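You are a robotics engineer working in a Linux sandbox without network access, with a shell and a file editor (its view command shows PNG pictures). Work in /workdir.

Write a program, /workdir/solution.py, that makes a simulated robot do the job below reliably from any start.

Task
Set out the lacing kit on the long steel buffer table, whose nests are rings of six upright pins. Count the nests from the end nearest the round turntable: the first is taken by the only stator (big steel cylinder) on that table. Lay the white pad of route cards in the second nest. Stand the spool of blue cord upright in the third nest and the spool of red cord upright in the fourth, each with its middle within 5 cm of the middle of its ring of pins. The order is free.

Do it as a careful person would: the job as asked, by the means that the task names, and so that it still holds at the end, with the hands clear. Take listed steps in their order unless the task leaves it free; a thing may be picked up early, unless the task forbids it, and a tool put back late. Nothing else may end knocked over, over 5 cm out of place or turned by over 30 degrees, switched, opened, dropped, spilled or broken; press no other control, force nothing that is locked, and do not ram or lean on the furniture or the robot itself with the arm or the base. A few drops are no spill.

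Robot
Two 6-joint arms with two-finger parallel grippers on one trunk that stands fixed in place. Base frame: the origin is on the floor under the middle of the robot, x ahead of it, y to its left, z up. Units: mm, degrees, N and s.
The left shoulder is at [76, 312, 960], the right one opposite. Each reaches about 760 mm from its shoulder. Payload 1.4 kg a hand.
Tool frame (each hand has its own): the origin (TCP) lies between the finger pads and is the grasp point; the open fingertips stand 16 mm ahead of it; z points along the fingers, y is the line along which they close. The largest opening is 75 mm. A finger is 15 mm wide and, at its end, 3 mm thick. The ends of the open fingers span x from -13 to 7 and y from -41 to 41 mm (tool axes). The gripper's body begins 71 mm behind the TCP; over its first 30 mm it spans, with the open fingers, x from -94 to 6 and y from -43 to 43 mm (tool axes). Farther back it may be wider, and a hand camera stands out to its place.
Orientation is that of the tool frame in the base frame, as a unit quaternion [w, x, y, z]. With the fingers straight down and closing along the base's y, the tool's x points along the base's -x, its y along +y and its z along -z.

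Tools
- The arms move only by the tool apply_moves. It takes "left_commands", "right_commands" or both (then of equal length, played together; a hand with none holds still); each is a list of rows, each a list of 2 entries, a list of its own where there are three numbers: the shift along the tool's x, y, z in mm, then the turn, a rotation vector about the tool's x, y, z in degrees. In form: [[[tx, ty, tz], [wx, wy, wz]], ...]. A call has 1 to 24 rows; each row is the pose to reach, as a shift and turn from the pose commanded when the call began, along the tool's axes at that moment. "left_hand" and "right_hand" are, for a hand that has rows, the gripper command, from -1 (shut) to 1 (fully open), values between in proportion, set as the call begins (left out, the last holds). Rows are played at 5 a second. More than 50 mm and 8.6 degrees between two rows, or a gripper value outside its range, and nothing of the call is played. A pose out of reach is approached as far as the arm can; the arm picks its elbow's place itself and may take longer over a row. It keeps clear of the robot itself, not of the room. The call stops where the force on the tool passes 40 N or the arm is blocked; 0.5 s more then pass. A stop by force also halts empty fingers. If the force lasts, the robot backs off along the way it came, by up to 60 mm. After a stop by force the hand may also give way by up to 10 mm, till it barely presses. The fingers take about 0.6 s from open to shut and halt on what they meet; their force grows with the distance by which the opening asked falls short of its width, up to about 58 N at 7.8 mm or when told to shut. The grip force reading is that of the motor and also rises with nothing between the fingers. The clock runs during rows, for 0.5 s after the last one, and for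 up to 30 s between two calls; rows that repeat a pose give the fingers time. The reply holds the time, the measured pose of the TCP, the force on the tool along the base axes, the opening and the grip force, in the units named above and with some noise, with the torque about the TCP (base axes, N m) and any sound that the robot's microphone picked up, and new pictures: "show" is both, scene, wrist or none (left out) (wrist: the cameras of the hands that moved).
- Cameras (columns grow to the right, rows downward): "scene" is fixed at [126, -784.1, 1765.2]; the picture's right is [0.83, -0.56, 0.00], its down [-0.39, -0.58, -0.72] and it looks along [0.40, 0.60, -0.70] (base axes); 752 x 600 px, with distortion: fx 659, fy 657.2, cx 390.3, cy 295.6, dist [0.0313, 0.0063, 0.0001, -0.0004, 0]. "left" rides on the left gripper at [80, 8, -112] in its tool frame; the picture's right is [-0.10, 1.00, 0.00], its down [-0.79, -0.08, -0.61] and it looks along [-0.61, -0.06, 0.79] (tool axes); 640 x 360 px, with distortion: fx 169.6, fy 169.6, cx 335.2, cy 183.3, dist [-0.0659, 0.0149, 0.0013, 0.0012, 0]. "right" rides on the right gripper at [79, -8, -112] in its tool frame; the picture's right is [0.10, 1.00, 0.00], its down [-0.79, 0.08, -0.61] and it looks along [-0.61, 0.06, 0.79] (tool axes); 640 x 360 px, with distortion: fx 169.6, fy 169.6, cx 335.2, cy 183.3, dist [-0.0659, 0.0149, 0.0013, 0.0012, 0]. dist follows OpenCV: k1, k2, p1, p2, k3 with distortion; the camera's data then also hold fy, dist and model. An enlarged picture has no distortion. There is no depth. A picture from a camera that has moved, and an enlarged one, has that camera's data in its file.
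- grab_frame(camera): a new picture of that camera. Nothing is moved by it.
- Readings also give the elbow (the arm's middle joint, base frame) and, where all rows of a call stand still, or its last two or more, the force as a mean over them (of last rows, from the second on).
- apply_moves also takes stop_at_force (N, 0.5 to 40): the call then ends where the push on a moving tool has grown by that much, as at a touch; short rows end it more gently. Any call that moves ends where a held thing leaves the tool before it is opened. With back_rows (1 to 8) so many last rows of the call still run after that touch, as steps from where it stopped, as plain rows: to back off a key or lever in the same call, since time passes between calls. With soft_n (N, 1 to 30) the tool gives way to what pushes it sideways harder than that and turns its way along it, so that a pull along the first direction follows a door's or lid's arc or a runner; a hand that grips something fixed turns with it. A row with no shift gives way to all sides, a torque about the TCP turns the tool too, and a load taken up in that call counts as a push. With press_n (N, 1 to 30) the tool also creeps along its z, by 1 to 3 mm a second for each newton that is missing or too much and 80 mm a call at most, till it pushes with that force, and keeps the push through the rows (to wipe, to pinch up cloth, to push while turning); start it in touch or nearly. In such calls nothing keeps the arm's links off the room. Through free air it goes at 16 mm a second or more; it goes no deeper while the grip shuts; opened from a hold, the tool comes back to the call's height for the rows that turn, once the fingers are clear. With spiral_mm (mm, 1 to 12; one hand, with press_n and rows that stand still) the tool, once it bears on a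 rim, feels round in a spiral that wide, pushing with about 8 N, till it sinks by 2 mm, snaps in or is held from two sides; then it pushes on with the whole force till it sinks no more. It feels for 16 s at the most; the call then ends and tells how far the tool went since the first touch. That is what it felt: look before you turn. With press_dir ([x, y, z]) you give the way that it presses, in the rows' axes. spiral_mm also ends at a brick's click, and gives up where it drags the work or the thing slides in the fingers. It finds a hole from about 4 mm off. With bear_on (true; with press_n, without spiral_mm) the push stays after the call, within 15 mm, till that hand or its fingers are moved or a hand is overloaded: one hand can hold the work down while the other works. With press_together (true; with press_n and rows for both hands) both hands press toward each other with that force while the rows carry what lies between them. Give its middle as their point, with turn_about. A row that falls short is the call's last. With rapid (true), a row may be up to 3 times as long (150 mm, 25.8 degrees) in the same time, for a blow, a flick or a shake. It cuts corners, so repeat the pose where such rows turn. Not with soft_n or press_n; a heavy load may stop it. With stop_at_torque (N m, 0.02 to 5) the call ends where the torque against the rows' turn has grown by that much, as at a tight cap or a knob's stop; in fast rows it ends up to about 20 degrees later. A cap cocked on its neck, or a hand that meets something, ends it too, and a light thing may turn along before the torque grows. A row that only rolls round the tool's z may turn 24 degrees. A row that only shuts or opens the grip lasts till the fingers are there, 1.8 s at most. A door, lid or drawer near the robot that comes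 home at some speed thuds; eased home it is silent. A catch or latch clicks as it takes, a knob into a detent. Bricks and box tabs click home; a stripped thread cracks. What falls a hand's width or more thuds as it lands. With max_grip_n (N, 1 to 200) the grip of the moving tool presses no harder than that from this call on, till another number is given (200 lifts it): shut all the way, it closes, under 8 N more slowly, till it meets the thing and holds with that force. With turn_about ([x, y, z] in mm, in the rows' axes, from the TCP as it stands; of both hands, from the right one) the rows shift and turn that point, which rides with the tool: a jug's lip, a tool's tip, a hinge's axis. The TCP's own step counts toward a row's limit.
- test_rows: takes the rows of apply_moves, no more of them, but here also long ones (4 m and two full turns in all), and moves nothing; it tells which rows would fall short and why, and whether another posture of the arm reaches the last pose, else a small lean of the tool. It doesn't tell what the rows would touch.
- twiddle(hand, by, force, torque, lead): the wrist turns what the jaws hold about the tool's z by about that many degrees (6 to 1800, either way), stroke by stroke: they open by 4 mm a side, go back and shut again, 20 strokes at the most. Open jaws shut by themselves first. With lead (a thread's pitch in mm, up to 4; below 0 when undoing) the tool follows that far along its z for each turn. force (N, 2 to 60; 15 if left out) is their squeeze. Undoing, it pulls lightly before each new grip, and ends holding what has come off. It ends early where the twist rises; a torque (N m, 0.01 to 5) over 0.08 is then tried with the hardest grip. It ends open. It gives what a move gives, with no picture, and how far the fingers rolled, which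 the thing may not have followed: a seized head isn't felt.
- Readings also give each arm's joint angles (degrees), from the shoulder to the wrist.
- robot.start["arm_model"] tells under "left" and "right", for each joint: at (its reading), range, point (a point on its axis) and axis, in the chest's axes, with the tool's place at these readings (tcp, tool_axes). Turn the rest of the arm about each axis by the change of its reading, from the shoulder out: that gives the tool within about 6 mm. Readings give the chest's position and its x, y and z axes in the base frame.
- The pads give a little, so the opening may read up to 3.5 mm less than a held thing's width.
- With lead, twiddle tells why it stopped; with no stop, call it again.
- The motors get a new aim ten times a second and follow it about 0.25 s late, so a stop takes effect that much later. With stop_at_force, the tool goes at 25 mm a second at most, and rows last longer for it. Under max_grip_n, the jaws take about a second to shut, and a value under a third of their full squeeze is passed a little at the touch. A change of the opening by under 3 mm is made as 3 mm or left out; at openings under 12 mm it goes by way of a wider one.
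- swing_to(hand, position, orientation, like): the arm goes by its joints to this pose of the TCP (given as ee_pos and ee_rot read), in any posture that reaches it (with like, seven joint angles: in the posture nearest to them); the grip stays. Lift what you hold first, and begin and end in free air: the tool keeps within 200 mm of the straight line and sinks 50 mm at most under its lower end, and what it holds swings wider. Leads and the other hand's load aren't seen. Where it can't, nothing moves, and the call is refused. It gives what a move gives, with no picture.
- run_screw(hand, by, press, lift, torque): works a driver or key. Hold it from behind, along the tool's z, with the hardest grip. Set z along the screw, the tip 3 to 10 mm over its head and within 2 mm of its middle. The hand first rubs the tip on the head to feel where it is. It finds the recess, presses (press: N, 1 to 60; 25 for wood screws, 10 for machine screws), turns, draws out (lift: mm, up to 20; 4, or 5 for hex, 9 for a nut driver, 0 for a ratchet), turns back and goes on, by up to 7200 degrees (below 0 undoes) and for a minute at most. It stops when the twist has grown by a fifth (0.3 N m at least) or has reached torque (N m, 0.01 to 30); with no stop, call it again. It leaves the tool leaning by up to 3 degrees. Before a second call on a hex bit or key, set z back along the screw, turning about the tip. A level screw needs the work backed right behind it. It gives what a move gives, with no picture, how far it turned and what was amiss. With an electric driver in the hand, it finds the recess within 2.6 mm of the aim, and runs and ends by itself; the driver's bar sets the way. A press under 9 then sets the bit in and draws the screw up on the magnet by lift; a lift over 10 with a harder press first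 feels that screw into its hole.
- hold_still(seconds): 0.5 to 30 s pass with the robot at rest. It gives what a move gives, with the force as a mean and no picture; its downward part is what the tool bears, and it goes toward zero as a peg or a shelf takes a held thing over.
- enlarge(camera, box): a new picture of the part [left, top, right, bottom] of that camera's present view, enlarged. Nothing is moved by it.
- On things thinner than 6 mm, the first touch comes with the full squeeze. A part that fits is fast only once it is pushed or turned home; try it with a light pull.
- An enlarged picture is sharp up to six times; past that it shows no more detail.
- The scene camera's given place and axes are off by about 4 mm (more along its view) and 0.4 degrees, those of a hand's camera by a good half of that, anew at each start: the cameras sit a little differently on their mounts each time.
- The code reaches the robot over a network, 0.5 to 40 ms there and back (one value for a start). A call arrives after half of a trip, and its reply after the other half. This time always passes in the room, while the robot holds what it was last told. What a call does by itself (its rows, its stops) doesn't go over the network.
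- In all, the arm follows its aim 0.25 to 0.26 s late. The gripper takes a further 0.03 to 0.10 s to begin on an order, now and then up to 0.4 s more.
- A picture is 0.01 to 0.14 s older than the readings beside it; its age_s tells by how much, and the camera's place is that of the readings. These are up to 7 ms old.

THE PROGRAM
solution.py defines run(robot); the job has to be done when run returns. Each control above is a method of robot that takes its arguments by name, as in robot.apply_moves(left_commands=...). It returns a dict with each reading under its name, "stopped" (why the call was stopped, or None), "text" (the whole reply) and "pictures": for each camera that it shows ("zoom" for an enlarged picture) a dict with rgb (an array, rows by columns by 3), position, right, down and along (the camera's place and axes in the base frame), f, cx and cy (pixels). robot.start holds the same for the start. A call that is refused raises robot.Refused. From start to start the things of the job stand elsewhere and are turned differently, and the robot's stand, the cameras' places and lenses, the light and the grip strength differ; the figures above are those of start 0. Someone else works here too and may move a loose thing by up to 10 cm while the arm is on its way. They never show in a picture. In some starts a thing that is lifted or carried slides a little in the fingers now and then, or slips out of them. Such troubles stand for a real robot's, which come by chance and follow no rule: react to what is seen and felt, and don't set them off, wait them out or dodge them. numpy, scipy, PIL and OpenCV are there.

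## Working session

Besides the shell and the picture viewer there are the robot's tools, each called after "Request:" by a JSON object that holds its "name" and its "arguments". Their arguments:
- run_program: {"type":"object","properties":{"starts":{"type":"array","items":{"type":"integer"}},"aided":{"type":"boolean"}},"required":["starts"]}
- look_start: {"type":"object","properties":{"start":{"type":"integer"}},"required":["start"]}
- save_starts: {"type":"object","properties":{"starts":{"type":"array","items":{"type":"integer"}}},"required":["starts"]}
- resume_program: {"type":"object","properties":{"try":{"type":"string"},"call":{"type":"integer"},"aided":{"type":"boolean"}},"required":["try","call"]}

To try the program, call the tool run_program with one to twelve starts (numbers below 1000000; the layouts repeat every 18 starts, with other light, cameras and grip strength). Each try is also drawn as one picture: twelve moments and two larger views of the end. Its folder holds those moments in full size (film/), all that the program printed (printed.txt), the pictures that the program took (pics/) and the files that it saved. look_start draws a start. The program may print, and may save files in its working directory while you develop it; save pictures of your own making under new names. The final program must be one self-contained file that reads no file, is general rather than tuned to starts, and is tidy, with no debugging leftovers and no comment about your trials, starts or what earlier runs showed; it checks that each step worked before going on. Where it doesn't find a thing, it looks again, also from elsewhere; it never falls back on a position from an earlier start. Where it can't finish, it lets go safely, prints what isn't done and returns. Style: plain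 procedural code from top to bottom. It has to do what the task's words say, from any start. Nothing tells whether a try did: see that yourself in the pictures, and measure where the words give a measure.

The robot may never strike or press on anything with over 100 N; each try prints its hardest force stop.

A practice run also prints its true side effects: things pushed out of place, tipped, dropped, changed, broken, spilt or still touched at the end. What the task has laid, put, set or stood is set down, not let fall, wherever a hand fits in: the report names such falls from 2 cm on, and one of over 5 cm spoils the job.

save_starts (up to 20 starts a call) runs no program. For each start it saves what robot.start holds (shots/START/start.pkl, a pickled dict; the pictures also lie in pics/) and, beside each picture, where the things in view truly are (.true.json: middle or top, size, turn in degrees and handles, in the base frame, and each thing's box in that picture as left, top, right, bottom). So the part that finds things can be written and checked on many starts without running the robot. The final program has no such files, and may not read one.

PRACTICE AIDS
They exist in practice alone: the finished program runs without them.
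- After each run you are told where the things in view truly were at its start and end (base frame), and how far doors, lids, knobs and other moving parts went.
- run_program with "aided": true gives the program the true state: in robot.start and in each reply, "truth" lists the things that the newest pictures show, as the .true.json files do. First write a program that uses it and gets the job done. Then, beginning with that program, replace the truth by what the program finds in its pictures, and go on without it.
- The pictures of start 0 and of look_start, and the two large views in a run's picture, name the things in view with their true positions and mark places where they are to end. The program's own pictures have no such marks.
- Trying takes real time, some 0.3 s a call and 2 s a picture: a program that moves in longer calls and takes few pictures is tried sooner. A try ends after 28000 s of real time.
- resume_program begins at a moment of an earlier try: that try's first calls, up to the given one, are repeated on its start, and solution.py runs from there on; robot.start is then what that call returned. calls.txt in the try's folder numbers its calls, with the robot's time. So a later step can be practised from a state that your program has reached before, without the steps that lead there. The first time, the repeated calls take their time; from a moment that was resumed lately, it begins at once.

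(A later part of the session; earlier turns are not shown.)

```bash
cd /workdir; cat src/a_base.py
```

```text
"""Sets out the lacing kit on the buffer table: red spool to nest 4, blue spool to nest 3, pad to nest 2.

The table is found by its rings of pins. The same pins tell, in each picture of a hand camera, where that
hand truly is. Poses are 4 x 4 matrices; lengths are in mm and angles in degrees.
"""
from functools import partial
from types import SimpleNamespace

import cv2
import numpy as np
from scipy.spatial.transform import Rotation

UP = np.array([0.0, 0.0, 1.0])

# The table's frame has its origin on the top, in the middle of nest 1; the other nests follow along -y.
TABLE_Z, TABLE_HALF, NEST_PITCH = 1000.0, 134.0, 305.0
RING = np.array([[116.7, 21.1], [79.3, -87.6], [-30.5, -114.1], [-93.2, -72.7], [-118.4, 4.3], [-59.3, 102.7],
                 [50.1, 107.9]])
PIN_HEIGHT = 60.0
PIN_SIDES = [(10.2, 4), (10.2, 9), (10.2, 14), (5.7, 28), (5.7, 35), (5.7, 42), (5.5, 49), (4.4, 56)]
PIN_ARCS = [(10.2, 0, [-40, 0, 40]), (10.2, 17, [-40, 0, 40]), (10.2, 18, [-125, 125]), (3.6, 60, [0, 150, 210])]
STATOR_RADIUS, STATOR_BODY, STATOR_TOP, WINDING_RADIUS = 107.5, 167.0, 205.0, 89.0

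# A spool's frame has its origin in the middle of its foot, the pad's in its very middle with x along its length.
SPOOL_RADIUS, SPOOL_HEIGHT, CORD_RADIUS, FLANGE = 35.0, 78.0, 30.0, 4.0
SPOOL_MIDDLE = UP * SPOOL_HEIGHT / 2
PAD_HALF = np.array([74.0, 52.5, 4.75])
NEST_OF = {"red": 4, "blue": 3, "pad": 2}

SIDE = {"left": 1, "right": -1}
WRIST = np.array([-44.4, 0.0, -166.2])
UPPER_ARM, FOREARM, FOREARM_SET, WRIST_LINK = 264.0, 252.3, 13.76, 74.0
JOINT_LOW = np.array([-140, -88, FOREARM_SET + 10, -88, -88, -118])
JOINT_HIGH = np.array([140, 118, 175, 88, 88, 118])
FULL_OPENING = 75.0


# ---------------------------------------------------------------- Geometry

def dot(a, b):
    return (a * b).sum(-1, keepdims=True)


def size(vectors):
    return np.linalg.norm(vectors, axis=-1)


def unit(vectors):
    return vectors / (size(vectors)[..., None] + 1e-9)


def grid(*ranges):
    return np.stack(np.meshgrid(*ranges, indexing="ij"), -1).reshape(-1, len(ranges)).astype(float)


def pose(rotation=np.eye(3), position=(0, 0, 0)):
    T = np.zeros(np.broadcast_shapes(np.shape(rotation)[:-2], np.shape(position)[:-1]) + (4, 4))
    T[..., :3, :3], T[..., :3, 3], T[..., 3, 3] = rotation, position, 1
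    return T


def turn(degrees):
    degrees = np.array(degrees, float)
    return Rotation.from_rotvec(degrees.reshape(-1, 3), degrees=True).as_matrix().reshape(degrees.shape + (3,))


def facing(azimuth, pitch, roll=0):
    """A tool that points along the azimuth, pitched down from level; with no roll its camera is underneath."""
    angles = np.stack(np.broadcast_arrays(azimuth, np.add(pitch, 90), roll), -1)
    return Rotation.from_euler("ZYZ", angles.reshape(-1, 3), degrees=True).as_matrix().reshape(angles.shape + (3,))


def azimuth_of(vectors):
    return np.degrees(np.arctan2(vectors[..., 1], vectors[..., 0]))


def tilt_of(T):
    return np.degrees(np.arccos(np.clip(T[..., 2, 2], -1, 1)))


def carry(T, points):
    """Points given in the frame T, in the frame that T is given in. Many frames give one set of points each."""
    points = np.asarray(points, float) @ np.swapaxes(T[..., :3, :3], -1, -2)
    return points + (T[..., None, :3, 3] if points.ndim == T.ndim else T[..., :3, 3])


def local(T, points):
    return carry(np.linalg.inv(T), points)


def difference(A, B):
    """The shift and the turn, along the base's axes, that lead from the poses A to the poses B."""
    R = B[..., :3, :3] @ np.swapaxes(A[..., :3, :3], -1, -2)
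    spin = Rotation.from_matrix(R.reshape(-1, 3, 3)).as_rotvec(degrees=True).reshape(R.shape[:-1])
    return np.concatenate([B[..., :3, 3] - A[..., :3, 3], spin], -1)


def moved(T, step):
    return pose(turn(step[..., 3:]) @ T[..., :3, :3], T[..., :3, 3] + step[..., :3])


def shifted(T, shift):
    return pose(T[..., :3, :3], T[..., :3, 3] + shift)


def nudged(T, step, pivot):
    """T turned by step[3:] about the pivot, then shifted by step[:3]."""
    R = turn(step[3:])
    return pose(R, pivot - R @ pivot + step[:3]) @ T


def swing(a, b):
    """The least turn that takes the direction a to the direction b."""
    return np.degrees(np.arccos(np.clip(dot(a, b), -1, 1))) * unit(np.cross(a, b))


def between(A, B, count):
    shares = np.arange(1, count + 1)[:, None] / count
    return moved(A[..., None, :, :], difference(A, B)[..., None, :] * shares)


def circle(radius, z, count):
    a = np.arange(count) * 2 * np.pi / count
    return np.column_stack([radius * np.cos(a), radius * np.sin(a), np.full(count, z)])


def nest(number):
    return np.array([0, NEST_PITCH * (1 - number), 0])


def pins(nests):
    return np.array([nest(number) + [x, y, 0] for number in nests for x, y in RING])


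# ---------------------------------------------------------------- Pictures and outlines

def camera_pose(picture):
    return pose(np.column_stack([picture["right"], picture["down"], picture["along"]]), picture["position"])


def as_view(picture, camera):
    return SimpleNamespace(rgb=np.asarray(picture["rgb"], np.float32), pose=camera, eye=camera[:3, 3],
                           focal=np.array([picture["f"], picture.get("fy", picture["f"])]),
                           centre=np.array([picture["cx"], picture["cy"]]), dist=picture.get("dist", np.zeros(5)))


def project(view, points):
    ray = (points - view.eye) @ view.pose[:3, :3]
    depth = np.maximum(ray[..., 2], 1e-3)
    x, y = np.clip(ray[..., 0] / depth, -9, 9), np.clip(ray[..., 1] / depth, -9, 9)
    k1, k2, p1, p2, k3 = view.dist
    r = x * x + y * y
    gain = 1 + r * (k1 + r * (k2 + r * k3))
    pixels = np.stack([x * gain + 2 * p1 * x * y + p2 * (r + 2 * x * x),
                       y * gain + 2 * p2 * x * y + p1 * (r + 2 * y * y)], -1) * view.focal + view.centre
    pixels[(ray[..., 2] < 10) | (r > 5)] = -1000
    return pixels


def in_frame(view, pixels, margin=2):
    return np.all((pixels > margin) & (pixels < np.array(view.rgb.shape[1::-1]) - 1 - margin), -1)


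def sample(image, pixels):
    flat = np.asarray(pixels, np.float32).reshape(-1, 2)
    padded = np.vstack([flat, np.zeros((-len(flat) % 1024, 2), np.float32)]).reshape(-1, 1024, 2)
    values = cv2.remap(image, padded, None, cv2.INTER_LINEAR).reshape(-1, *image.shape[2:])
    return values[:len(flat)].reshape(pixels.shape[:-1] + image.shape[2:])


def blur(image, sigma):
    return cv2.GaussianBlur(image, (0, 0), sigma)


def lightness(view):
    return np.log(blur(view.rgb.mean(2), 1.5) + 10)


def gradient(image):
    sharp = blur(image, 0.8) - blur(image, 3.2)
    return np.dstack([cv2.Sobel(sharp, cv2.CV_32F, 1, 0), cv2.Sobel(sharp, cv2.CV_32F, 0, 1)]) / 8


def grey_gradient(view):
    return gradient(np.log(view.rgb.mean(2) + 40)) / 0.02


def edge_field(grad):
    """Per pixel: how clear an edge is there (0 to 1), as a vector at twice the angle of its normal."""
    gx, gy = grad[..., 0], grad[..., 1]
    return np.dstack([gx * gx - gy * gy, 2 * gx * gy]) / (gx * gx + gy * gy + 1)[..., None]


def normals(view, points, tangents):
    pixels = project(view, points)
    along = unit(project(view, points + tangents) - pixels)
    return pixels, np.stack([along[..., 1], -along[..., 0]], -1)


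def edge_match(field, pixels, normal):
    value = sample(field, pixels)
    nx, ny = normal[..., 0], normal[..., 1]
    return value[..., 0] * (nx * nx - ny * ny) + value[..., 1] * 2 * nx * ny


def joined(parts):
    return np.vstack([points for points, _ in parts]), np.vstack([tangents for _, tangents in parts])


def round_outline(centre, eye, sides, arcs):
    """Points and tangents on the outline of an upright round thing as seen from eye.
    sides: (radius, height); arcs: (radius, height, angles from the side that faces the eye)."""
    to_eye = (eye - centre)[:2]
    front = np.arctan2(to_eye[1], to_eye[0])
    points, tangents = [], []
    for radius, z in sides:
        for sign in (-1, 1):
            a = front + sign * np.arccos(radius / max(size(to_eye), radius))
            points.append([radius * np.cos(a), radius * np.sin(a), z])
            tangents.append([0, 0, sign])
    for radius, z, angles in arcs:
        for a in front + np.radians(angles):
            points.append([radius * np.cos(a), radius * np.sin(a), z])
            tangents.append([-np.sin(a), np.cos(a), 0])
    return centre + np.array(points), np.array(tangents, float)


def search_outline(view, field, outline, T, pivot, sigma, blurs, count=3000, keep=40):
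    """Poses near T, best first, at which the outline covers the most edges; a coarse-to-fine random search.
    sigma is how far each of the six freedoms (shift, and turn about the pivot) is expected to be off."""
    points, tangents = outline(local(T, view.eye))
    points = carry(T, points)
    pixels, normal = normals(view, points, tangents @ T[:3, :3].T)
    shown = in_frame(view, pixels, -2 * blurs[0])
    if shown.sum() < 12:
        return [T]
    rng = np.random.default_rng(0)
    points, pixels, normal, sigma = points[shown], pixels[shown], normal[shown], np.array(sigma, float)
    slope = np.hstack([dot(project(view, carry(nudged(np.eye(4), 0.01 * step, pivot), points)) - pixels, normal)
                       for step in np.diag(sigma)]).clip(-1, 1) / 0.01
    steps, spread = np.zeros((1, 6)), np.eye(6)
    for width in blurs:
        steps = steps[np.arange(count) % len(steps)]
        steps[keep:] += rng.standard_normal((count - keep, 6)) @ spread.T
        some = rng.permutation(len(points))[:250]
        tried = carry(pose(turn(steps[:, 3:] * sigma[3:]), pivot + steps[:, :3] * sigma[:3]), (points[some] - pivot)[None])
        score = edge_match(blur(field, width), project(view, tried), normal[some]).mean(1) - 0.002 * size(steps) ** 2
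        metric = slope.T @ slope / len(slope) / width ** 2 + np.eye(6)
        kept = []
        for i in np.argsort(-score)[:10 * keep]:
            apart = steps[kept] - steps[i]
            if len(kept) < keep and np.all(dot(apart @ metric, apart) > 0.7):
                kept.append(i)
        steps, spread = steps[kept], 0.5 * np.linalg.cholesky(np.linalg.inv(metric))
    return [nudged(T, step * sigma, pivot) for step in steps]


def outline_misses(view, points, target, normal, T):
    return dot(project(view, carry(T, points)) - target, normal)[:, 0]


def fit_outline(view, grad, outline, T, pivot, sigma, reaches, signed=False):
    """The pose near T at which the outline lies on the picture's edges, which are sought within each of the
    reaches (pixels) in turn; and for each point of the outline how well an edge bears it out (0 to 1)."""
    step, sigma, start = np.zeros(6), np.array(sigma, float), T
    for reach in reaches:
        points, tangents = outline(local(T, view.eye))
        pixels, normal = normals(view, carry(T, points), tangents @ T[:3, :3].T)
        offsets = np.linspace(-1.5, 1.5, 49) * (reach + 1)
        values = sample(grad, pixels[:, None] + offsets[:, None] * normal[:, None])
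        across = dot(values, normal[:, None])[..., 0]
        across = np.maximum(across, 0) if signed else np.abs(across)
        peak = (across >= np.roll(across, 1, 1)) & (across > np.roll(across, -1, 1))
        clear = peak * (across ** 2 / (size(values) ** 2 + 1)) ** 2
        best = (clear * across ** 0.3 * np.exp(-0.5 * (offsets / reach) ** 2))[:, 1:-1].argmax(1) + 1
        weight = clear[np.arange(len(best)), best] * in_frame(view, pixels)
        misses = partial(outline_misses, view, points, pixels + offsets[best, None] * normal, normal)
        for _ in range(3):
            miss = misses(nudged(start, step, pivot))
            slope = np.column_stack([misses(nudged(start, step + 0.01 * e, pivot)) - miss for e in np.eye(6)]) / 0.01
            w = weight * (np.abs(slope).max(1) < 500) / (1 + (2 * miss / reach) ** 2) / (2 * reach) ** 2
            step = step - np.linalg.solve(slope.T @ (slope * w[:, None]) + np.diag(sigma ** -2),
                                          slope.T @ (w * miss) + step / sigma ** 2)
        T = nudged(start, step, pivot)
    return T, weight * np.exp(-0.5 * (misses(T) / reaches[-1]) ** 2)


def hidden_by(view, T, balls):
    """The pixels that are covered by these balls, given in the frame T."""
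    mask = np.zeros(view.rgb.shape[:2], np.uint8)
    directions = unit(np.random.default_rng(0).standard_normal((60, 3)))
    for ball in balls:
        pixels = project(view, carry(T, ball[:3] + ball[3] * directions))
        if pixels.min() > -1000:
            cv2.fillConvexPoly(mask, cv2.convexHull(pixels.astype(np.int32)), 1)
    return cv2.morphologyEx(mask, cv2.MORPH_CLOSE, np.ones((15, 15))) > 0


# ---------------------------------------------------------------- Finding the table

def pins_outline(feet, eye):
    return joined([round_outline(foot, eye, PIN_SIDES, PIN_ARCS) for foot in feet])


def table_outline(eye):
    """The pins near the eye that the stator doesn't hide, the stator, and the table's front edge."""
    feet = pins(range(1, 6))
    sight = (feet - eye)[:, :2]
    nearest = eye[:2] + sight * np.clip(-dot(sight, eye[:2]) / dot(sight, sight), 0, 1)
    feet = feet[(size(nearest) > STATOR_RADIUS + 3) & (size(feet - eye) < 480)]
    stator = round_outline(np.zeros(3), eye, [(STATOR_RADIUS, z) for z in range(65, 165, 8)],
                           [(STATOR_RADIUS, STATOR_BODY, range(-60, 61, 6))])
    edge = grid([-TABLE_HALF], eye[1] + np.arange(-300, 301, 12), [0])
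    return joined([round_outline(foot, eye, PIN_SIDES, PIN_ARCS) for foot in feet]
                  + [stator, (edge, np.tile([0, 1, 0], (len(edge), 1)))])


def pin_likeness(view, field, feet):
    """How much the picture looks as if a lone pin stood at each of these places."""
    side = unit(np.cross(UP, view.eye - feet))
    busy, soft = blur(size(field), 1.5), blur(field, 1.0)
    _, normal = normals(view, feet + 30 * UP, UP)
    total = 0
    for radius, z in PIN_SIDES[::2] + PIN_SIDES[-1:]:
        for sign in (-1, 1):
            total += edge_match(soft, project(view, feet + sign * radius * side + z * UP), normal)
            total -= sample(busy, project(view, feet + sign * (radius + 14) * side + z * UP))
    return np.maximum(total / 10, 0).astype(np.float32)


def stator_likeness(view, field, T):
    """How much the picture looks as if a stator stood at T: a steel cylinder under a pale ring of winding."""
    eye = local(T, view.eye)
    points, tangents = round_outline(np.zeros(3), eye, [(STATOR_RADIUS, z) for z in range(40, 165, 15)],
                                     [(STATOR_RADIUS, STATOR_BODY, range(-85, 90, 5))])
    edges = edge_match(blur(field, 1.2), *normals(view, carry(T, points), tangents @ T[:3, :3].T)).mean()
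    light, ring = lightness(view), circle(WINDING_RADIUS, STATOR_TOP - 13, 60)
    across = 19 * unit(np.cross(np.cross(UP, ring), ring - eye))
    middle, *flanks = (project(view, carry(T, ring + k * across)) for k in (0, -1, 1))
    contrast = sum(np.tanh((sample(light, middle) - sample(light, flank)) / 0.3) * in_frame(view, flank)
                   for flank in flanks)
    return edges + (contrast * in_frame(view, middle)).mean() / 2


def find_table(view):
    """The table's frame in a view of the scene, or None. The row of pin rings is found first, then the
    ring that holds the stator."""
    grad = grey_gradient(view)
    field = edge_field(grad)
    step, xs, ys = 3.0, np.arange(100, 1050, 3.0), np.arange(-1300, 1100, 3.0)
    likeness = pin_likeness(view, field, grid(xs, ys, [TABLE_Z])).reshape(len(xs), len(ys))
    likeness = blur(cv2.dilate(likeness, np.ones((2, 2))), 0.8).T.copy()
    origins = grid(np.arange(330, 800, step), np.arange(0, NEST_PITCH, step), [TABLE_Z])
    guesses = []
    for yaw in np.arange(-20, 20.1, 0.5):
        spots = origins[:, None] + pins(range(5)) @ turn(yaw * UP).T
        score = sample(likeness, (spots[..., :2] - [xs[0], ys[0]]) / step).sum(1)
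        guesses.append((score.max(), pose(turn(yaw * UP), origins[score.argmax()])))
    T = max(guesses, key=lambda guess: guess[0])[1]

    feet, sigma = pins(range(-2, 7)), [8, 8, 8, 0.4, 0.4, 0.6]
    seen = sample(likeness, (carry(T, feet)[:, :2] - [xs[0], ys[0]]) / step).reshape(-1, len(RING))
    clearest = pins(np.argsort(-np.median(seen, 1))[:3] - 2)
    outline, pivot = partial(pins_outline, clearest), carry(T, clearest).mean(0)
    T = search_outline(view, field, outline, T, pivot, sigma, [2, 1.5, 1, 0.7, 0.7], 1500, 20)[0]
    T, _ = fit_outline(view, grad, outline, T, pivot, sigma, [1.5, 1, 0.7])

    _, support = fit_outline(view, grad, partial(pins_outline, feet), T, pivot, np.full(6, 1e-3), [0.7])
    shown = in_frame(view, project(view, carry(T, feet + 30 * UP)), 12)
    per_pin = support.reshape(len(feet), -1).mean(1)
    evidence = ((per_pin - 0.6 * np.percentile(per_pin[shown], 85)) * shown).reshape(-1, len(RING)).sum(1)
    firsts = [T @ pose(position=nest(number)) for number in range(-2, 4)]
    T = firsts[np.argmax([stator_likeness(view, field, first) + 0.3 * evidence[i + 1:].sum()
                          for i, first in enumerate(firsts)])]
    T, support = fit_outline(view, grad, partial(pins_outline, pins(range(2, 6))), T, carry(T, nest(3)), sigma,
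                             [1.5, 1, 0.7])
    return T if support.sum() > 100 else None


def fit_table(view, grad, table, pivot, sigma):
    """Where the table appears to be in a hand camera's view, near where it should be, or None."""
    found = search_outline(view, edge_field(grad), table_outline, table, pivot, sigma, [8, 6, 4, 3, 2, 1.5, 1, 1])
    fits = [fit_outline(view, grad, table_outline, T, pivot, sigma, [2, 1.5, 1]) for T in found[:3]]
    T, support = max(fits, key=lambda fit: fit[1].sum())
    return T if support.sum() > 65 else None


# ---------------------------------------------------------------- Finding the spools and the pad

def cord_colour(view, colour):
    """Per pixel: how clearly it has the colour of this cord (0 to 1)."""
    rgb = blur(view.rgb, 0.7)
    rgb = rgb / np.median((rgb[::4, ::4] + 1) / (rgb[::4, ::4, 1:2] + 1), (0, 1))
    own, rest = (rgb[..., 0], rgb[..., 2]) if colour == "red" else (rgb[..., 2], rgb[..., 0])
    return np.clip(((own - np.maximum(rgb[..., 1], rest)) / (own + 15) - 0.17) / 0.15, 0, 1)


def cord_cover(view, cord, T):
    """How well the patch of cord colour in the picture is that of a spool at each of the poses T (up to 1)."""
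    eye = local(T, view.eye)
    top = np.clip(72 - 8 * (eye[:, 2:] - SPOOL_HEIGHT) / size(eye[:, None, :2]), 15, 72)
    inside = grid([CORD_RADIUS], [-55, -20, 20, 55], [0.1, 0.5, 0.9])
    around = np.vstack([grid([36], [-90, 90], [15, 45]), grid([28], [-40, 0, 40], [SPOOL_HEIGHT]),
                        grid([34], [-40, 0, 40], [2])])
    cover = 0
    for sign, spots, z in ((1, inside, 6 + inside[:, 2] * (top - 6)), (-1, around, around[:, 2])):
        a = np.radians(azimuth_of(eye)[:, None] + spots[:, 1])
        points = np.stack(np.broadcast_arrays(spots[:, 0] * np.cos(a), spots[:, 0] * np.sin(a), z), -1)
        cover += sign * sample(cord, project(view, carry(T, points))).mean(1)
    return cover


def spool_outline(eye):
    slope = (eye[2] - SPOOL_HEIGHT) / size(eye[:2])
    sides = [(CORD_RADIUS - 0.3, z) for z in np.linspace(12, max(68 - 18 * max(slope, 0), 13), 16)]
    sides += [(SPOOL_RADIUS, z) for z in (2, 75, 76, 77)]
    arcs = [(SPOOL_RADIUS, 0, range(-84, 85, 12)), (SPOOL_RADIUS, SPOOL_HEIGHT - FLANGE, range(-84, 85, 12)),
            (SPOOL_RADIUS, SPOOL_HEIGHT, range(96, 265, 8) if slope > 0 else range(-84, 85, 8))]
    return round_outline(np.zeros(3), eye, sides, arcs)


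def fit_spool(view, T, pivot, sigma):
    grad = grey_gradient(view)
    T = search_outline(view, edge_field(grad), spool_outline, T, pivot, sigma, [3, 2, 1.5, 1, 0.7], 600, 12)[0]
    T, support = fit_outline(view, grad, spool_outline, T, pivot, sigma, [1.5, 1])
    return T, support.mean()


def find_spool(view, table, colour):
    """The pose of the spool of this colour where it is seen on the table, upright or on its side, or None."""
    cord = cord_colour(view, colour)
    places = table @ pose(position=grid(np.arange(-135, 136, 3), np.arange(-1300, 0, 3), [0]))
    cover = cord_cover(view, cord, places)
    if cover.max() < 0.1:
        return None
    foot = np.median(places[cover > cover.max() - 0.03, :3, 3], 0)
    fits = [fit_spool(view, pose(position=foot), foot, [5, 5, 0.01, 0.01, 0.01, 0.01])]

    middles = foot + grid(range(-70, 71, 5), range(-70, 71, 5), [SPOOL_RADIUS])
    guesses = []
    for offset in range(-90, 91, 15):
        places = pose(facing(azimuth_of(view.eye - foot) + offset, 0), middles) @ pose(position=-SPOOL_MIDDLE)
        cover = cord_cover(view, cord, places)
        guesses.append((cover.max(), places[cover.argmax()]))
    for _, T in sorted(guesses, key=lambda guess: -guess[0])[:3]:
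        fits.append(fit_spool(view, T, carry(T, SPOOL_MIDDLE), [5, 5, 0.01, 0.01, 0.01, 10]))
    covers = cord_cover(view, cord, np.array([T for T, _ in fits]))
    (T, support), cover = max(zip(fits, covers), key=lambda entry: entry[0][1] + 0.5 * entry[1])
    return T if support > 0.3 and cover > 0.5 else None


def pad_rim(count):
    """Points round the pad's edge, and the outward direction at each."""
    points, outward = [], []
    for out in np.array([[1, 0, 0], [0, 1, 0], [-1, 0, 0], [0, -1, 0]]):
        points += [(out + share * np.cross(UP, out)) * PAD_HALF for share in np.linspace(-0.88, 0.88, count)]
        outward += [out] * count
    return np.array(points), np.array(outward, float)


def pad_silhouette(eye, count):
    rim, outward = pad_rim(count)
    eye = eye[..., None, :]
    return rim - np.sign(dot(eye - rim, outward) * eye[..., 2:]) * PAD_HALF * UP, np.cross(UP, outward)


def pad_outline(eye):
    """The pad's silhouette, and the other edges of the sides that face the eye."""
    points, tangents = pad_silhouette(eye, 20)
    near = points[:, 2] * eye[2] < 0
    return joined([(points, tangents), (points[near] * [1, 1, -1], tangents[near])])


def pad_likeness(view, field, T):
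    """How much the picture looks as if the pad lay at each of the poses T: pale, plain and with sharp edges."""
    points, tangents = pad_silhouette(local(T, view.eye), 5)
    rim, outward = pad_rim(5)
    light = lightness(view)
    pixels, normal = normals(view, carry(T, points), tangents @ np.swapaxes(T[:, :3, :3], 1, 2))
    inside = sample(light, project(view, carry(T, (0.7 * rim + PAD_HALF * UP)[None])))
    outside = sample(light, project(view, carry(T, points + 10 * outward)))
    likeness = edge_match(blur(field, 2), pixels, normal) + 0.3 * np.tanh((inside - outside) / 0.2)
    return (likeness * in_frame(view, pixels)).mean(1) - 0.5 * inside.std(1)


def fit_pad(view, grad, T, sigma):
    T = search_outline(view, edge_field(grad), pad_outline, T, T[:3, 3], sigma, [3, 2, 1.5, 1, 0.7], 1000, 15)[0]
    T, support = fit_outline(view, grad, pad_outline, T, T[:3, 3], sigma, [1.5, 1])
    return T, support.mean()


def find_pad(view, table, xs, ys, z):
    """The pad's pose where it is seen lying flat at this height with its middle among these places, or None."""
    grad = grey_gradient(view)
    field = edge_field(grad)
    places = grid(xs, ys, [z + PAD_HALF[2]])
    tries = []
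    for yaw in range(0, 180, 6):
        T = table @ pose(turn(yaw * UP), places)
        likeness = pad_likeness(view, field, T)
        tries.append((likeness.max(), T[likeness.argmax()]))
    fits = [fit_pad(view, grad, T, [8, 8, 0.4, 0.3, 0.3, 5]) for _, T in sorted(tries, key=lambda entry: -entry[0])[:3]]
    T, support = max(fits, key=lambda fit: fit[1])
    return T if support > 0.42 and pad_likeness(view, field, T[None])[0] > 0.6 else None


def finger_outline(eye):
    """The inner edges of the fully open fingers, in the tool frame."""
    edges = np.array([[0.75 * z - 17, sign * FULL_OPENING / 2, z] for sign in (-1, 1) for z in range(12, -28, -2)])
    return edges, np.tile([0.6, 0, 0.8], (len(edges), 1))
```

```bash
cd /workdir; cat src/b_arm.py
```

```text
# ---------------------------------------------------------------- The arms' reach and room

def arm_base(hand):
    return np.array([60.0, 300.0 * SIDE[hand], 960.0])


def arm_posture(hand, T):
    """For tool poses T: the six joint angles, and the places of the shoulder, the elbow and the two wrist joints."""
    wrist = T[..., :3, 3] + T[..., :3, :3] @ WRIST
    out = unit((wrist - arm_base(hand)) * [1, 1, 0])
    side = np.cross(UP, out)
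    aside = np.arcsin(np.clip(dot(T[..., :3, 2], side), -1, 1))
    link = unit(T[..., :3, 2] - np.sin(aside) * side)
    shoulder, knuckle = arm_base(hand) + 20 * out, wrist - WRIST_LINK * link
    span = knuckle - shoulder
    bend = np.arccos(np.clip((dot(span, span) - UPPER_ARM ** 2 - FOREARM ** 2) / (2 * UPPER_ARM * FOREARM), -1, 1))
    lean = np.arctan2(dot(span, out), dot(span, UP))
    lean -= np.arctan2(FOREARM * np.sin(bend), UPPER_ARM + FOREARM * np.cos(bend))
    elbow = shoulder + UPPER_ARM * (np.sin(lean) * out + np.cos(lean) * UP)
    bend += np.radians(FOREARM_SET)
    nod = (np.arctan2(dot(link, out), dot(link, UP)) - lean - bend + np.pi) % (2 * np.pi) - np.pi
    axis = np.cross(side, link)
    roll = np.arctan2(-dot(T[..., :3, 1], axis), dot(T[..., :3, 0], axis))
    angles = np.concatenate([np.arctan2(out[..., 1:2], out[..., :1]), lean, bend, nod, aside, roll], -1)
    return np.degrees(angles), (shoulder, elbow, knuckle, wrist)


def gripper_balls(hand, opening):
    """The gripper with its camera, as rows of x, y, z and radius in the tool frame; the camera comes first."""
    balls = [[83, 8 * SIDE[hand], -116, 22], [45, 4 * SIDE[hand], -130, 14], [10, 0, -130, 14]]
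    balls += [[-44, 0, z, 34] for z in (-110, -140)]
    balls += [[x, y, -86, 19] for x in (-78, -44, -10) for y in (-27, 0, 27)]
    for z, width, count in ((13, 13, 2), (2, 21, 2), (-12, 31, 2), (-28, 43, 3), (-46, 60, 3), (-62, 95, 4)):
        radius = 2 + 0.16 * (16 - z)
        for x in np.linspace(5 - radius, 5 - width + radius, count):
            balls += [[x, sign * (opening / 2 + radius), z, radius + 1] for sign in (-1, 1)]
    return np.array(balls, float)


def thing_balls(name, T):
    """A spool or the pad at the pose T, as rows of x, y, z and radius."""
    if name == "pad":
        centres, radius = np.vstack([0.93 * pad_rim(6)[0], grid([-35, 0, 35], [-20, 20], [0])]), 9
    else:
        centres, radius = np.vstack([circle(24, z, 8) for z in (10, 39, 68)]), 13
    return np.column_stack([carry(T, centres), np.full(len(centres), radius)])


def column(place, radius, height):
    """An upright cylinder that stands at this place: x, y, radius, bottom and top."""
    return [place[0], place[1], radius, place[2], place[2] + height]


def fixtures(table):
    """What stands on the table and isn't to be moved, and the robot's stand, as upright cylinders."""
    parts = [(nest(1), STATOR_RADIUS, STATOR_BODY), (nest(1), 103, STATOR_TOP), ([-88, 20, 0], 40, 310)]
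    parts += [(foot, 7, PIN_HEIGHT) for foot in pins(range(1, 6))]
    parts += [(foot, 10.5, 18) for foot in pins(range(2, 5))]
    parts += [(nest(number) + [113, 128, 0], 24, 85) for number in range(1, 6)]
    parts += [(nest(5), 140, SPOOL_HEIGHT)]
    stand = [column([-60, y, 0], 190, 915) for y in (-300, 0, 300)] + [column([60, y, 0], 50, 1000) for y in (-300, 300)]
    return [column(carry(table, place), radius, height) for place, radius, height in parts] + stand


def obstacles(cell, but=None):
    """The fixtures and the loose things, but for one, as upright cylinders."""
    found = fixtures(cell.table)
    if cell.things["pad"] is None:
        found.append(column(carry(cell.table, STATOR_TOP * UP), STATOR_RADIUS + 60, 10))
    for name, T in cell.things.items():
        if T is None or name == but:
            continue
        if name != "pad" and tilt_of(T) < 10:
            found.append(column(T[:3, 3], SPOOL_RADIUS, SPOOL_HEIGHT))
        else:
            found += [column(ball[:3] - ball[3] * UP, ball[3] + 3, 2 * ball[3]) for ball in thing_balls(name, T)]
    return found


def arm_columns(hand, T):
    _, (shoulder, elbow, knuckle, wrist) = arm_posture(hand, T)
    gripper = carry(T, [[-44, 0, -90], [-10, 0, -30], [50, 0, -116]])
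    return [column(place - 60 * UP, 60, 120) for place in (shoulder, elbow, (elbow + knuckle) / 2, knuckle, wrist, *gripper)]


def corner(a, b):
    return np.hypot(np.maximum(a, 0), np.maximum(b, 0)) + np.minimum(np.maximum(a, b), 0)


def gaps(table, cylinders, points):
    """How far each point is from the table, from what lies behind it, and from the cylinders."""
    x, _, z = np.moveaxis(local(table, points), -1, 0)
    gap = np.minimum(corner(-TABLE_HALF - x, z), 175 - x).astype(np.float32)
    x, y, z = np.moveaxis(points, -1, 0).astype(np.float32)
    low, high = y.min() - 100, y.max() + 100
    for cx, cy, radius, bottom, top in np.array(cylinders, np.float32):
        if low - radius < cy < high + radius:
            gap = np.minimum(gap, corner(np.hypot(x - cx, y - cy) - radius, np.maximum(z - top, bottom - z)))
    return gap


def as_read(arm, T):
    """What the arm's readings are when its tool truly is at the poses T."""
    return shifted(T, -arm.offset) @ pose(arm.twist.T)


def ease(arm, balls, table, cylinders, T):
    """How much room the arm has at the tool poses T, in mm; a joint near its limit counts as little room."""
    angles, joints = arm_posture(arm.hand, as_read(arm, T))
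    slack = np.minimum(angles - JOINT_LOW, JOINT_HIGH - angles).min(-1)
    room = np.array(3 * slack - np.maximum(size(joints[2] - joints[0]) - UPPER_ARM - FOREARM, 0))
    reached = room > 0
    if reached.any():
        shoulder, elbow, knuckle, wrist = (joint[reached][:, None] for joint in joints)
        centres = carry(T[reached], balls[None, :, :3])
        links = elbow + np.linspace(0, 1, 5)[:, None] * (knuckle - elbow)
        free = gaps(table, cylinders, np.hstack([centres, links, wrist])) - np.r_[balls[:, 3], [45] * 6]
        offsets, upper = centres - shoulder, elbow - shoulder
        own = size(offsets - upper * np.clip(dot(offsets, upper) / UPPER_ARM ** 2, 0, 1)) - balls[:, 3] - 35
        room[reached] = np.minimum(room[reached], np.minimum(free.min(1), own.min(1)))
    return room


def route_costs(start, vias, goal, room_at, count):
    """For routes by way of these poses: their length, weighted by how tight they are, and their least room."""
    ends = np.broadcast_to(np.array([start, goal]), (len(vias), 2, 4, 4))
    stops = np.concatenate([ends[:, :1], vias, ends[:, 1:]], 1)
    steps = difference(stops[:, :-1], stops[:, 1:])
    lengths = np.hypot(size(steps[..., :3]), 3 * size(steps[..., 3:]))
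    room = room_at(between(stops[:, :-1], stops[:, 1:], count))
    tightness = (np.maximum(35 - room, 0) / 8) ** 2 + 3 * np.maximum(8 - room, 0)
    return (lengths * (1 + tightness.mean(-1))).sum(1) + 20 * tightness.max((1, 2)), room.min((1, 2))


def plan_route(start, goal, room_at):
    """Poses that lead from start to goal by a short way with room to spare, or None."""
    rng = np.random.default_rng(0)
    at_ends = min(room_at(start), room_at(goal))
    best = between(start, goal, 3)[None, :2]
    for spread in (1, 1, 0.6, 0.6, 0.4, 0.3, 0.2, 0.1, 0):
        least = route_costs(start, best[:1], goal, room_at, 30)[1][0]
        if least > 30 or spread == 0:
            break
        steps = rng.standard_normal((120, 2, 6)) * spread * [70, 70, 70, 10, 10, 15]
        steps[:len(best)] = 0
        vias = moved(best[np.arange(120) % len(best)], steps)
        best = vias[np.argsort(route_costs(start, vias, goal, room_at, 10)[0])[:5]]
    return [*best[0], goal] if least > min(at_ends - 3, 6) else None


# ---------------------------------------------------------------- Moving and looking

STILL = [[0, 0, 0], [0, 0, 0]]


def other(hand):
    return "left" if hand == "right" else "right"


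def note(cell, reply):
    for hand, arm in cell.arms.items():
        w, x, y, z = reply[hand + "_ee_rot"]
        arm.read = pose(Rotation.from_quat([x, y, z, w]).as_matrix(), reply[hand + "_ee_pos"])
        arm.width, arm.squeeze = reply[hand + "_gripper_width"], reply[hand + "_grip_force"]
    return reply


def tool(cell, hand):
    """The tool's true pose: its reading, corrected by what its camera last saw."""
    arm = cell.arms[hand]
    return shifted(arm.read @ pose(arm.twist), arm.offset)


def holding(cell, hand):
    arm = cell.arms[hand]
    return arm.load is not None and arm.squeeze > 5 and (5 < arm.width < 12 if arm.load == "pad" else 60 < arm.width < 73)


def room_for(cell, hand):
    """A function that tells the room at poses of this hand as it is now, with what it holds."""
    arm = cell.arms[hand]
    balls = gripper_balls(hand, arm.width)
    if arm.load:
        balls = np.vstack([balls, thing_balls(arm.load, arm.in_hand)])
    cylinders = obstacles(cell, arm.load) + arm_columns(other(hand), tool(cell, other(hand)))
    return partial(ease, arm, balls, cell.table, cylinders)


def room_around(cell, hand, name, opening):
    """A function that tells the room at poses of this hand round a thing, which itself doesn't count."""
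    return partial(ease, cell.arms[hand], gripper_balls(hand, opening), cell.table, obstacles(cell, name))


def follow(cell, hand, stops, pace=35, **options):
    """Leads the tool in straight lines through these poses. False if it was stopped or fell short."""
    arm = cell.arms[hand]
    stops = [as_read(arm, stop) for stop in stops]
    while stops:
        path = [arm.rest]
        while stops and len(path) <= 24:
            step = difference(path[-1], stops[0])
            count = int(max(size(step[:3]), 5 * size(step[3:])) / pace) + 1
            path += list(between(path[-1], stops[0], count))
            if len(path) <= 25:
                stops.pop(0)
        path = np.array(path[1:25])
        rows = [[T[:3, 3].tolist(), Rotation.from_matrix(T[:3, :3]).as_rotvec(degrees=True).tolist()]
                for T in np.linalg.inv(arm.rest) @ path]
        reply = note(cell, cell.robot.apply_moves(**{hand + "_commands": rows}, **options))
        miss = difference(path[-1], arm.read)
        if reply["stopped"] or size(miss[:3]) > 25 or size(miss[3:]) > 6:
            print(f"The {hand} arm stopped: {reply['stopped'] or 'it fell short'}")
            arm.rest = arm.read
            return False
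        arm.rest = moved(path[-1], 0.5 * miss)
        if arm.load and not holding(cell, hand):
            return False
    return True


def settle(cell, hand, goal, tolerance, **options):
    """Brings the tool to the goal within the tolerance along its own axes, as far as the joints' friction lets it."""
    for _ in range(5):
        if np.all(np.abs(local(goal, tool(cell, hand)[:3, 3])) < tolerance):
            break
        if not follow(cell, hand, [goal], 15, **options):
            return False
    return True


def travel(cell, hand, goal):
    arm = cell.arms[hand]
    route = plan_route(tool(cell, hand), goal, room_for(cell, hand))
    if route is None:
        print(f"The {hand} arm has no free way to {goal[:3, 3].round()}")
        return False
    arm.parked = False
    return follow(cell, hand, route, 28 if arm.load else 35)


def set_opening(cell, hand, opening):
    note(cell, cell.robot.apply_moves(**{hand + "_commands": [STILL], hand + "_hand": 2 * opening / FULL_OPENING - 1}))
    return cell.arms[hand].width


def park(cell, hand):
    """Takes the hand back to the robot's side of the table."""
    arm = cell.arms[hand]
    if not arm.parked:
        rotation = facing(np.arange(20, 51, 10)[:, None] * SIDE[hand], [30, 45])
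        poses = pose(rotation, arm_base(hand) + 270 * unit(rotation[..., 2] * [1, 1, 0]) + 170 * UP).reshape(-1, 4, 4)
        arm.parked = travel(cell, hand, poses[room_for(cell, hand)(poses).argmax()])
    return arm.parked


def scene_view(cell):
    return as_view(cell.robot.grab_frame(camera="scene")["pictures"]["scene"], cell.scene_camera)


def hand_view(cell, hand):
    """A picture from the hand's camera, fitted to the table, by which the hand's true pose is brought up to
    date. None if the table can't be made out in it."""
    arm = cell.arms[hand]
    picture = note(cell, cell.robot.apply_moves(**{hand + "_commands": [STILL]}, show="wrist"))["pictures"][hand]
    view = as_view(picture, arm.mount)
    grad = grey_gradient(view)
    if arm.width > FULL_OPENING - 1 and not arm.load:
        fingers, support = fit_outline(view, grad, finger_outline, np.eye(4), np.zeros(3),
                                       [0.01, 2, 0.01, 0.01, 0.01, 0.01], [3, 2, 1])
        if support.mean() > 0.65:
            arm.mount_errors.append(fingers[1, 3])
    mount = shifted(arm.mount, [0, -np.median(arm.mount_errors or [0]), 0])

    T = tool(cell, hand)
    view = as_view(picture, T @ mount)
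    balls = gripper_balls(hand, arm.width)[3:]
    if arm.load:
        balls = np.vstack([balls, thing_balls(arm.load, arm.in_hand)])
    fit = partial(fit_table, view, grad * ~hidden_by(view, T, balls)[..., None], cell.table, carry(T, WRIST / 2))
    table = fit([6, 6, 6, 1.5, 1.5, 1.5]) if arm.calibrated else None
    if table is None:
        table = fit([12, 12, 12, 3, 3, 3])
    if table is None:
        print(f"The {hand} camera can't make out the table")
        return None
    T = cell.table @ np.linalg.inv(table) @ T
    arm.twist, arm.offset, arm.calibrated = arm.read[:3, :3].T @ T[:3, :3], T[:3, 3] - arm.read[:3, 3], True
    return as_view(picture, T @ mount)


def lookout(cell, hand, place):
    """Takes the hand to a roomy pose from which its camera looks down on all round this place, past the fingers,
    and sees the table under it; gives the view from there."""
    if not park(cell, other(hand)):
        return None
    mount = cell.arms[hand].mount
    offset, pitch, roll, right, down, distance = grid(range(-45, 61, 15), range(5, 50, 10), [-90, 0, 90],
                                                      [-0.6, -0.3, 0, 0.3, 0.6], [-0.6, -0.45], [250, 300]).T
    rotation = facing(azimuth_of(place - arm_base(hand)) + offset * SIDE[hand], pitch, roll)
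    in_tool = carry(mount, distance[:, None] * unit(np.column_stack([right, down, np.ones(len(right))])))
    poses = pose(rotation, place) @ pose(position=-in_tool)
    eyes = (poses @ mount)[:, :3, 3]
    rays = local(poses @ mount, np.vstack([place + circle(85, 0, 12), place * [1, 1, 0] + circle(60, TABLE_Z, 6)])[None])
    x, y = np.abs(rays[..., 0] / rays[..., 2]), rays[..., 1] / rays[..., 2]
    shown = (x < 1.7) & (y > -1) & (y < np.where(x > 0.8, 1, -0.17))
    sight_line = eyes[:, None] + np.linspace(0.1, 0.6, 6)[:, None] * (place - eyes)[:, None]
    merit = (np.minimum(room_for(cell, hand)(poses), 50) + 90 * shown.mean(1)
             + np.minimum(gaps(cell.table, fixtures(cell.table), sight_line).min(1), 30)
             + 0.8 * np.minimum(np.degrees(np.arcsin((eyes[:, 2] - place[2]) / distance)), 33)
             - 0.05 * distance - 0.05 * np.abs(offset) - 0.05 * np.abs(roll))
    return hand_view(cell, hand) if travel(cell, hand, poses[merit.argmax()]) else None
```

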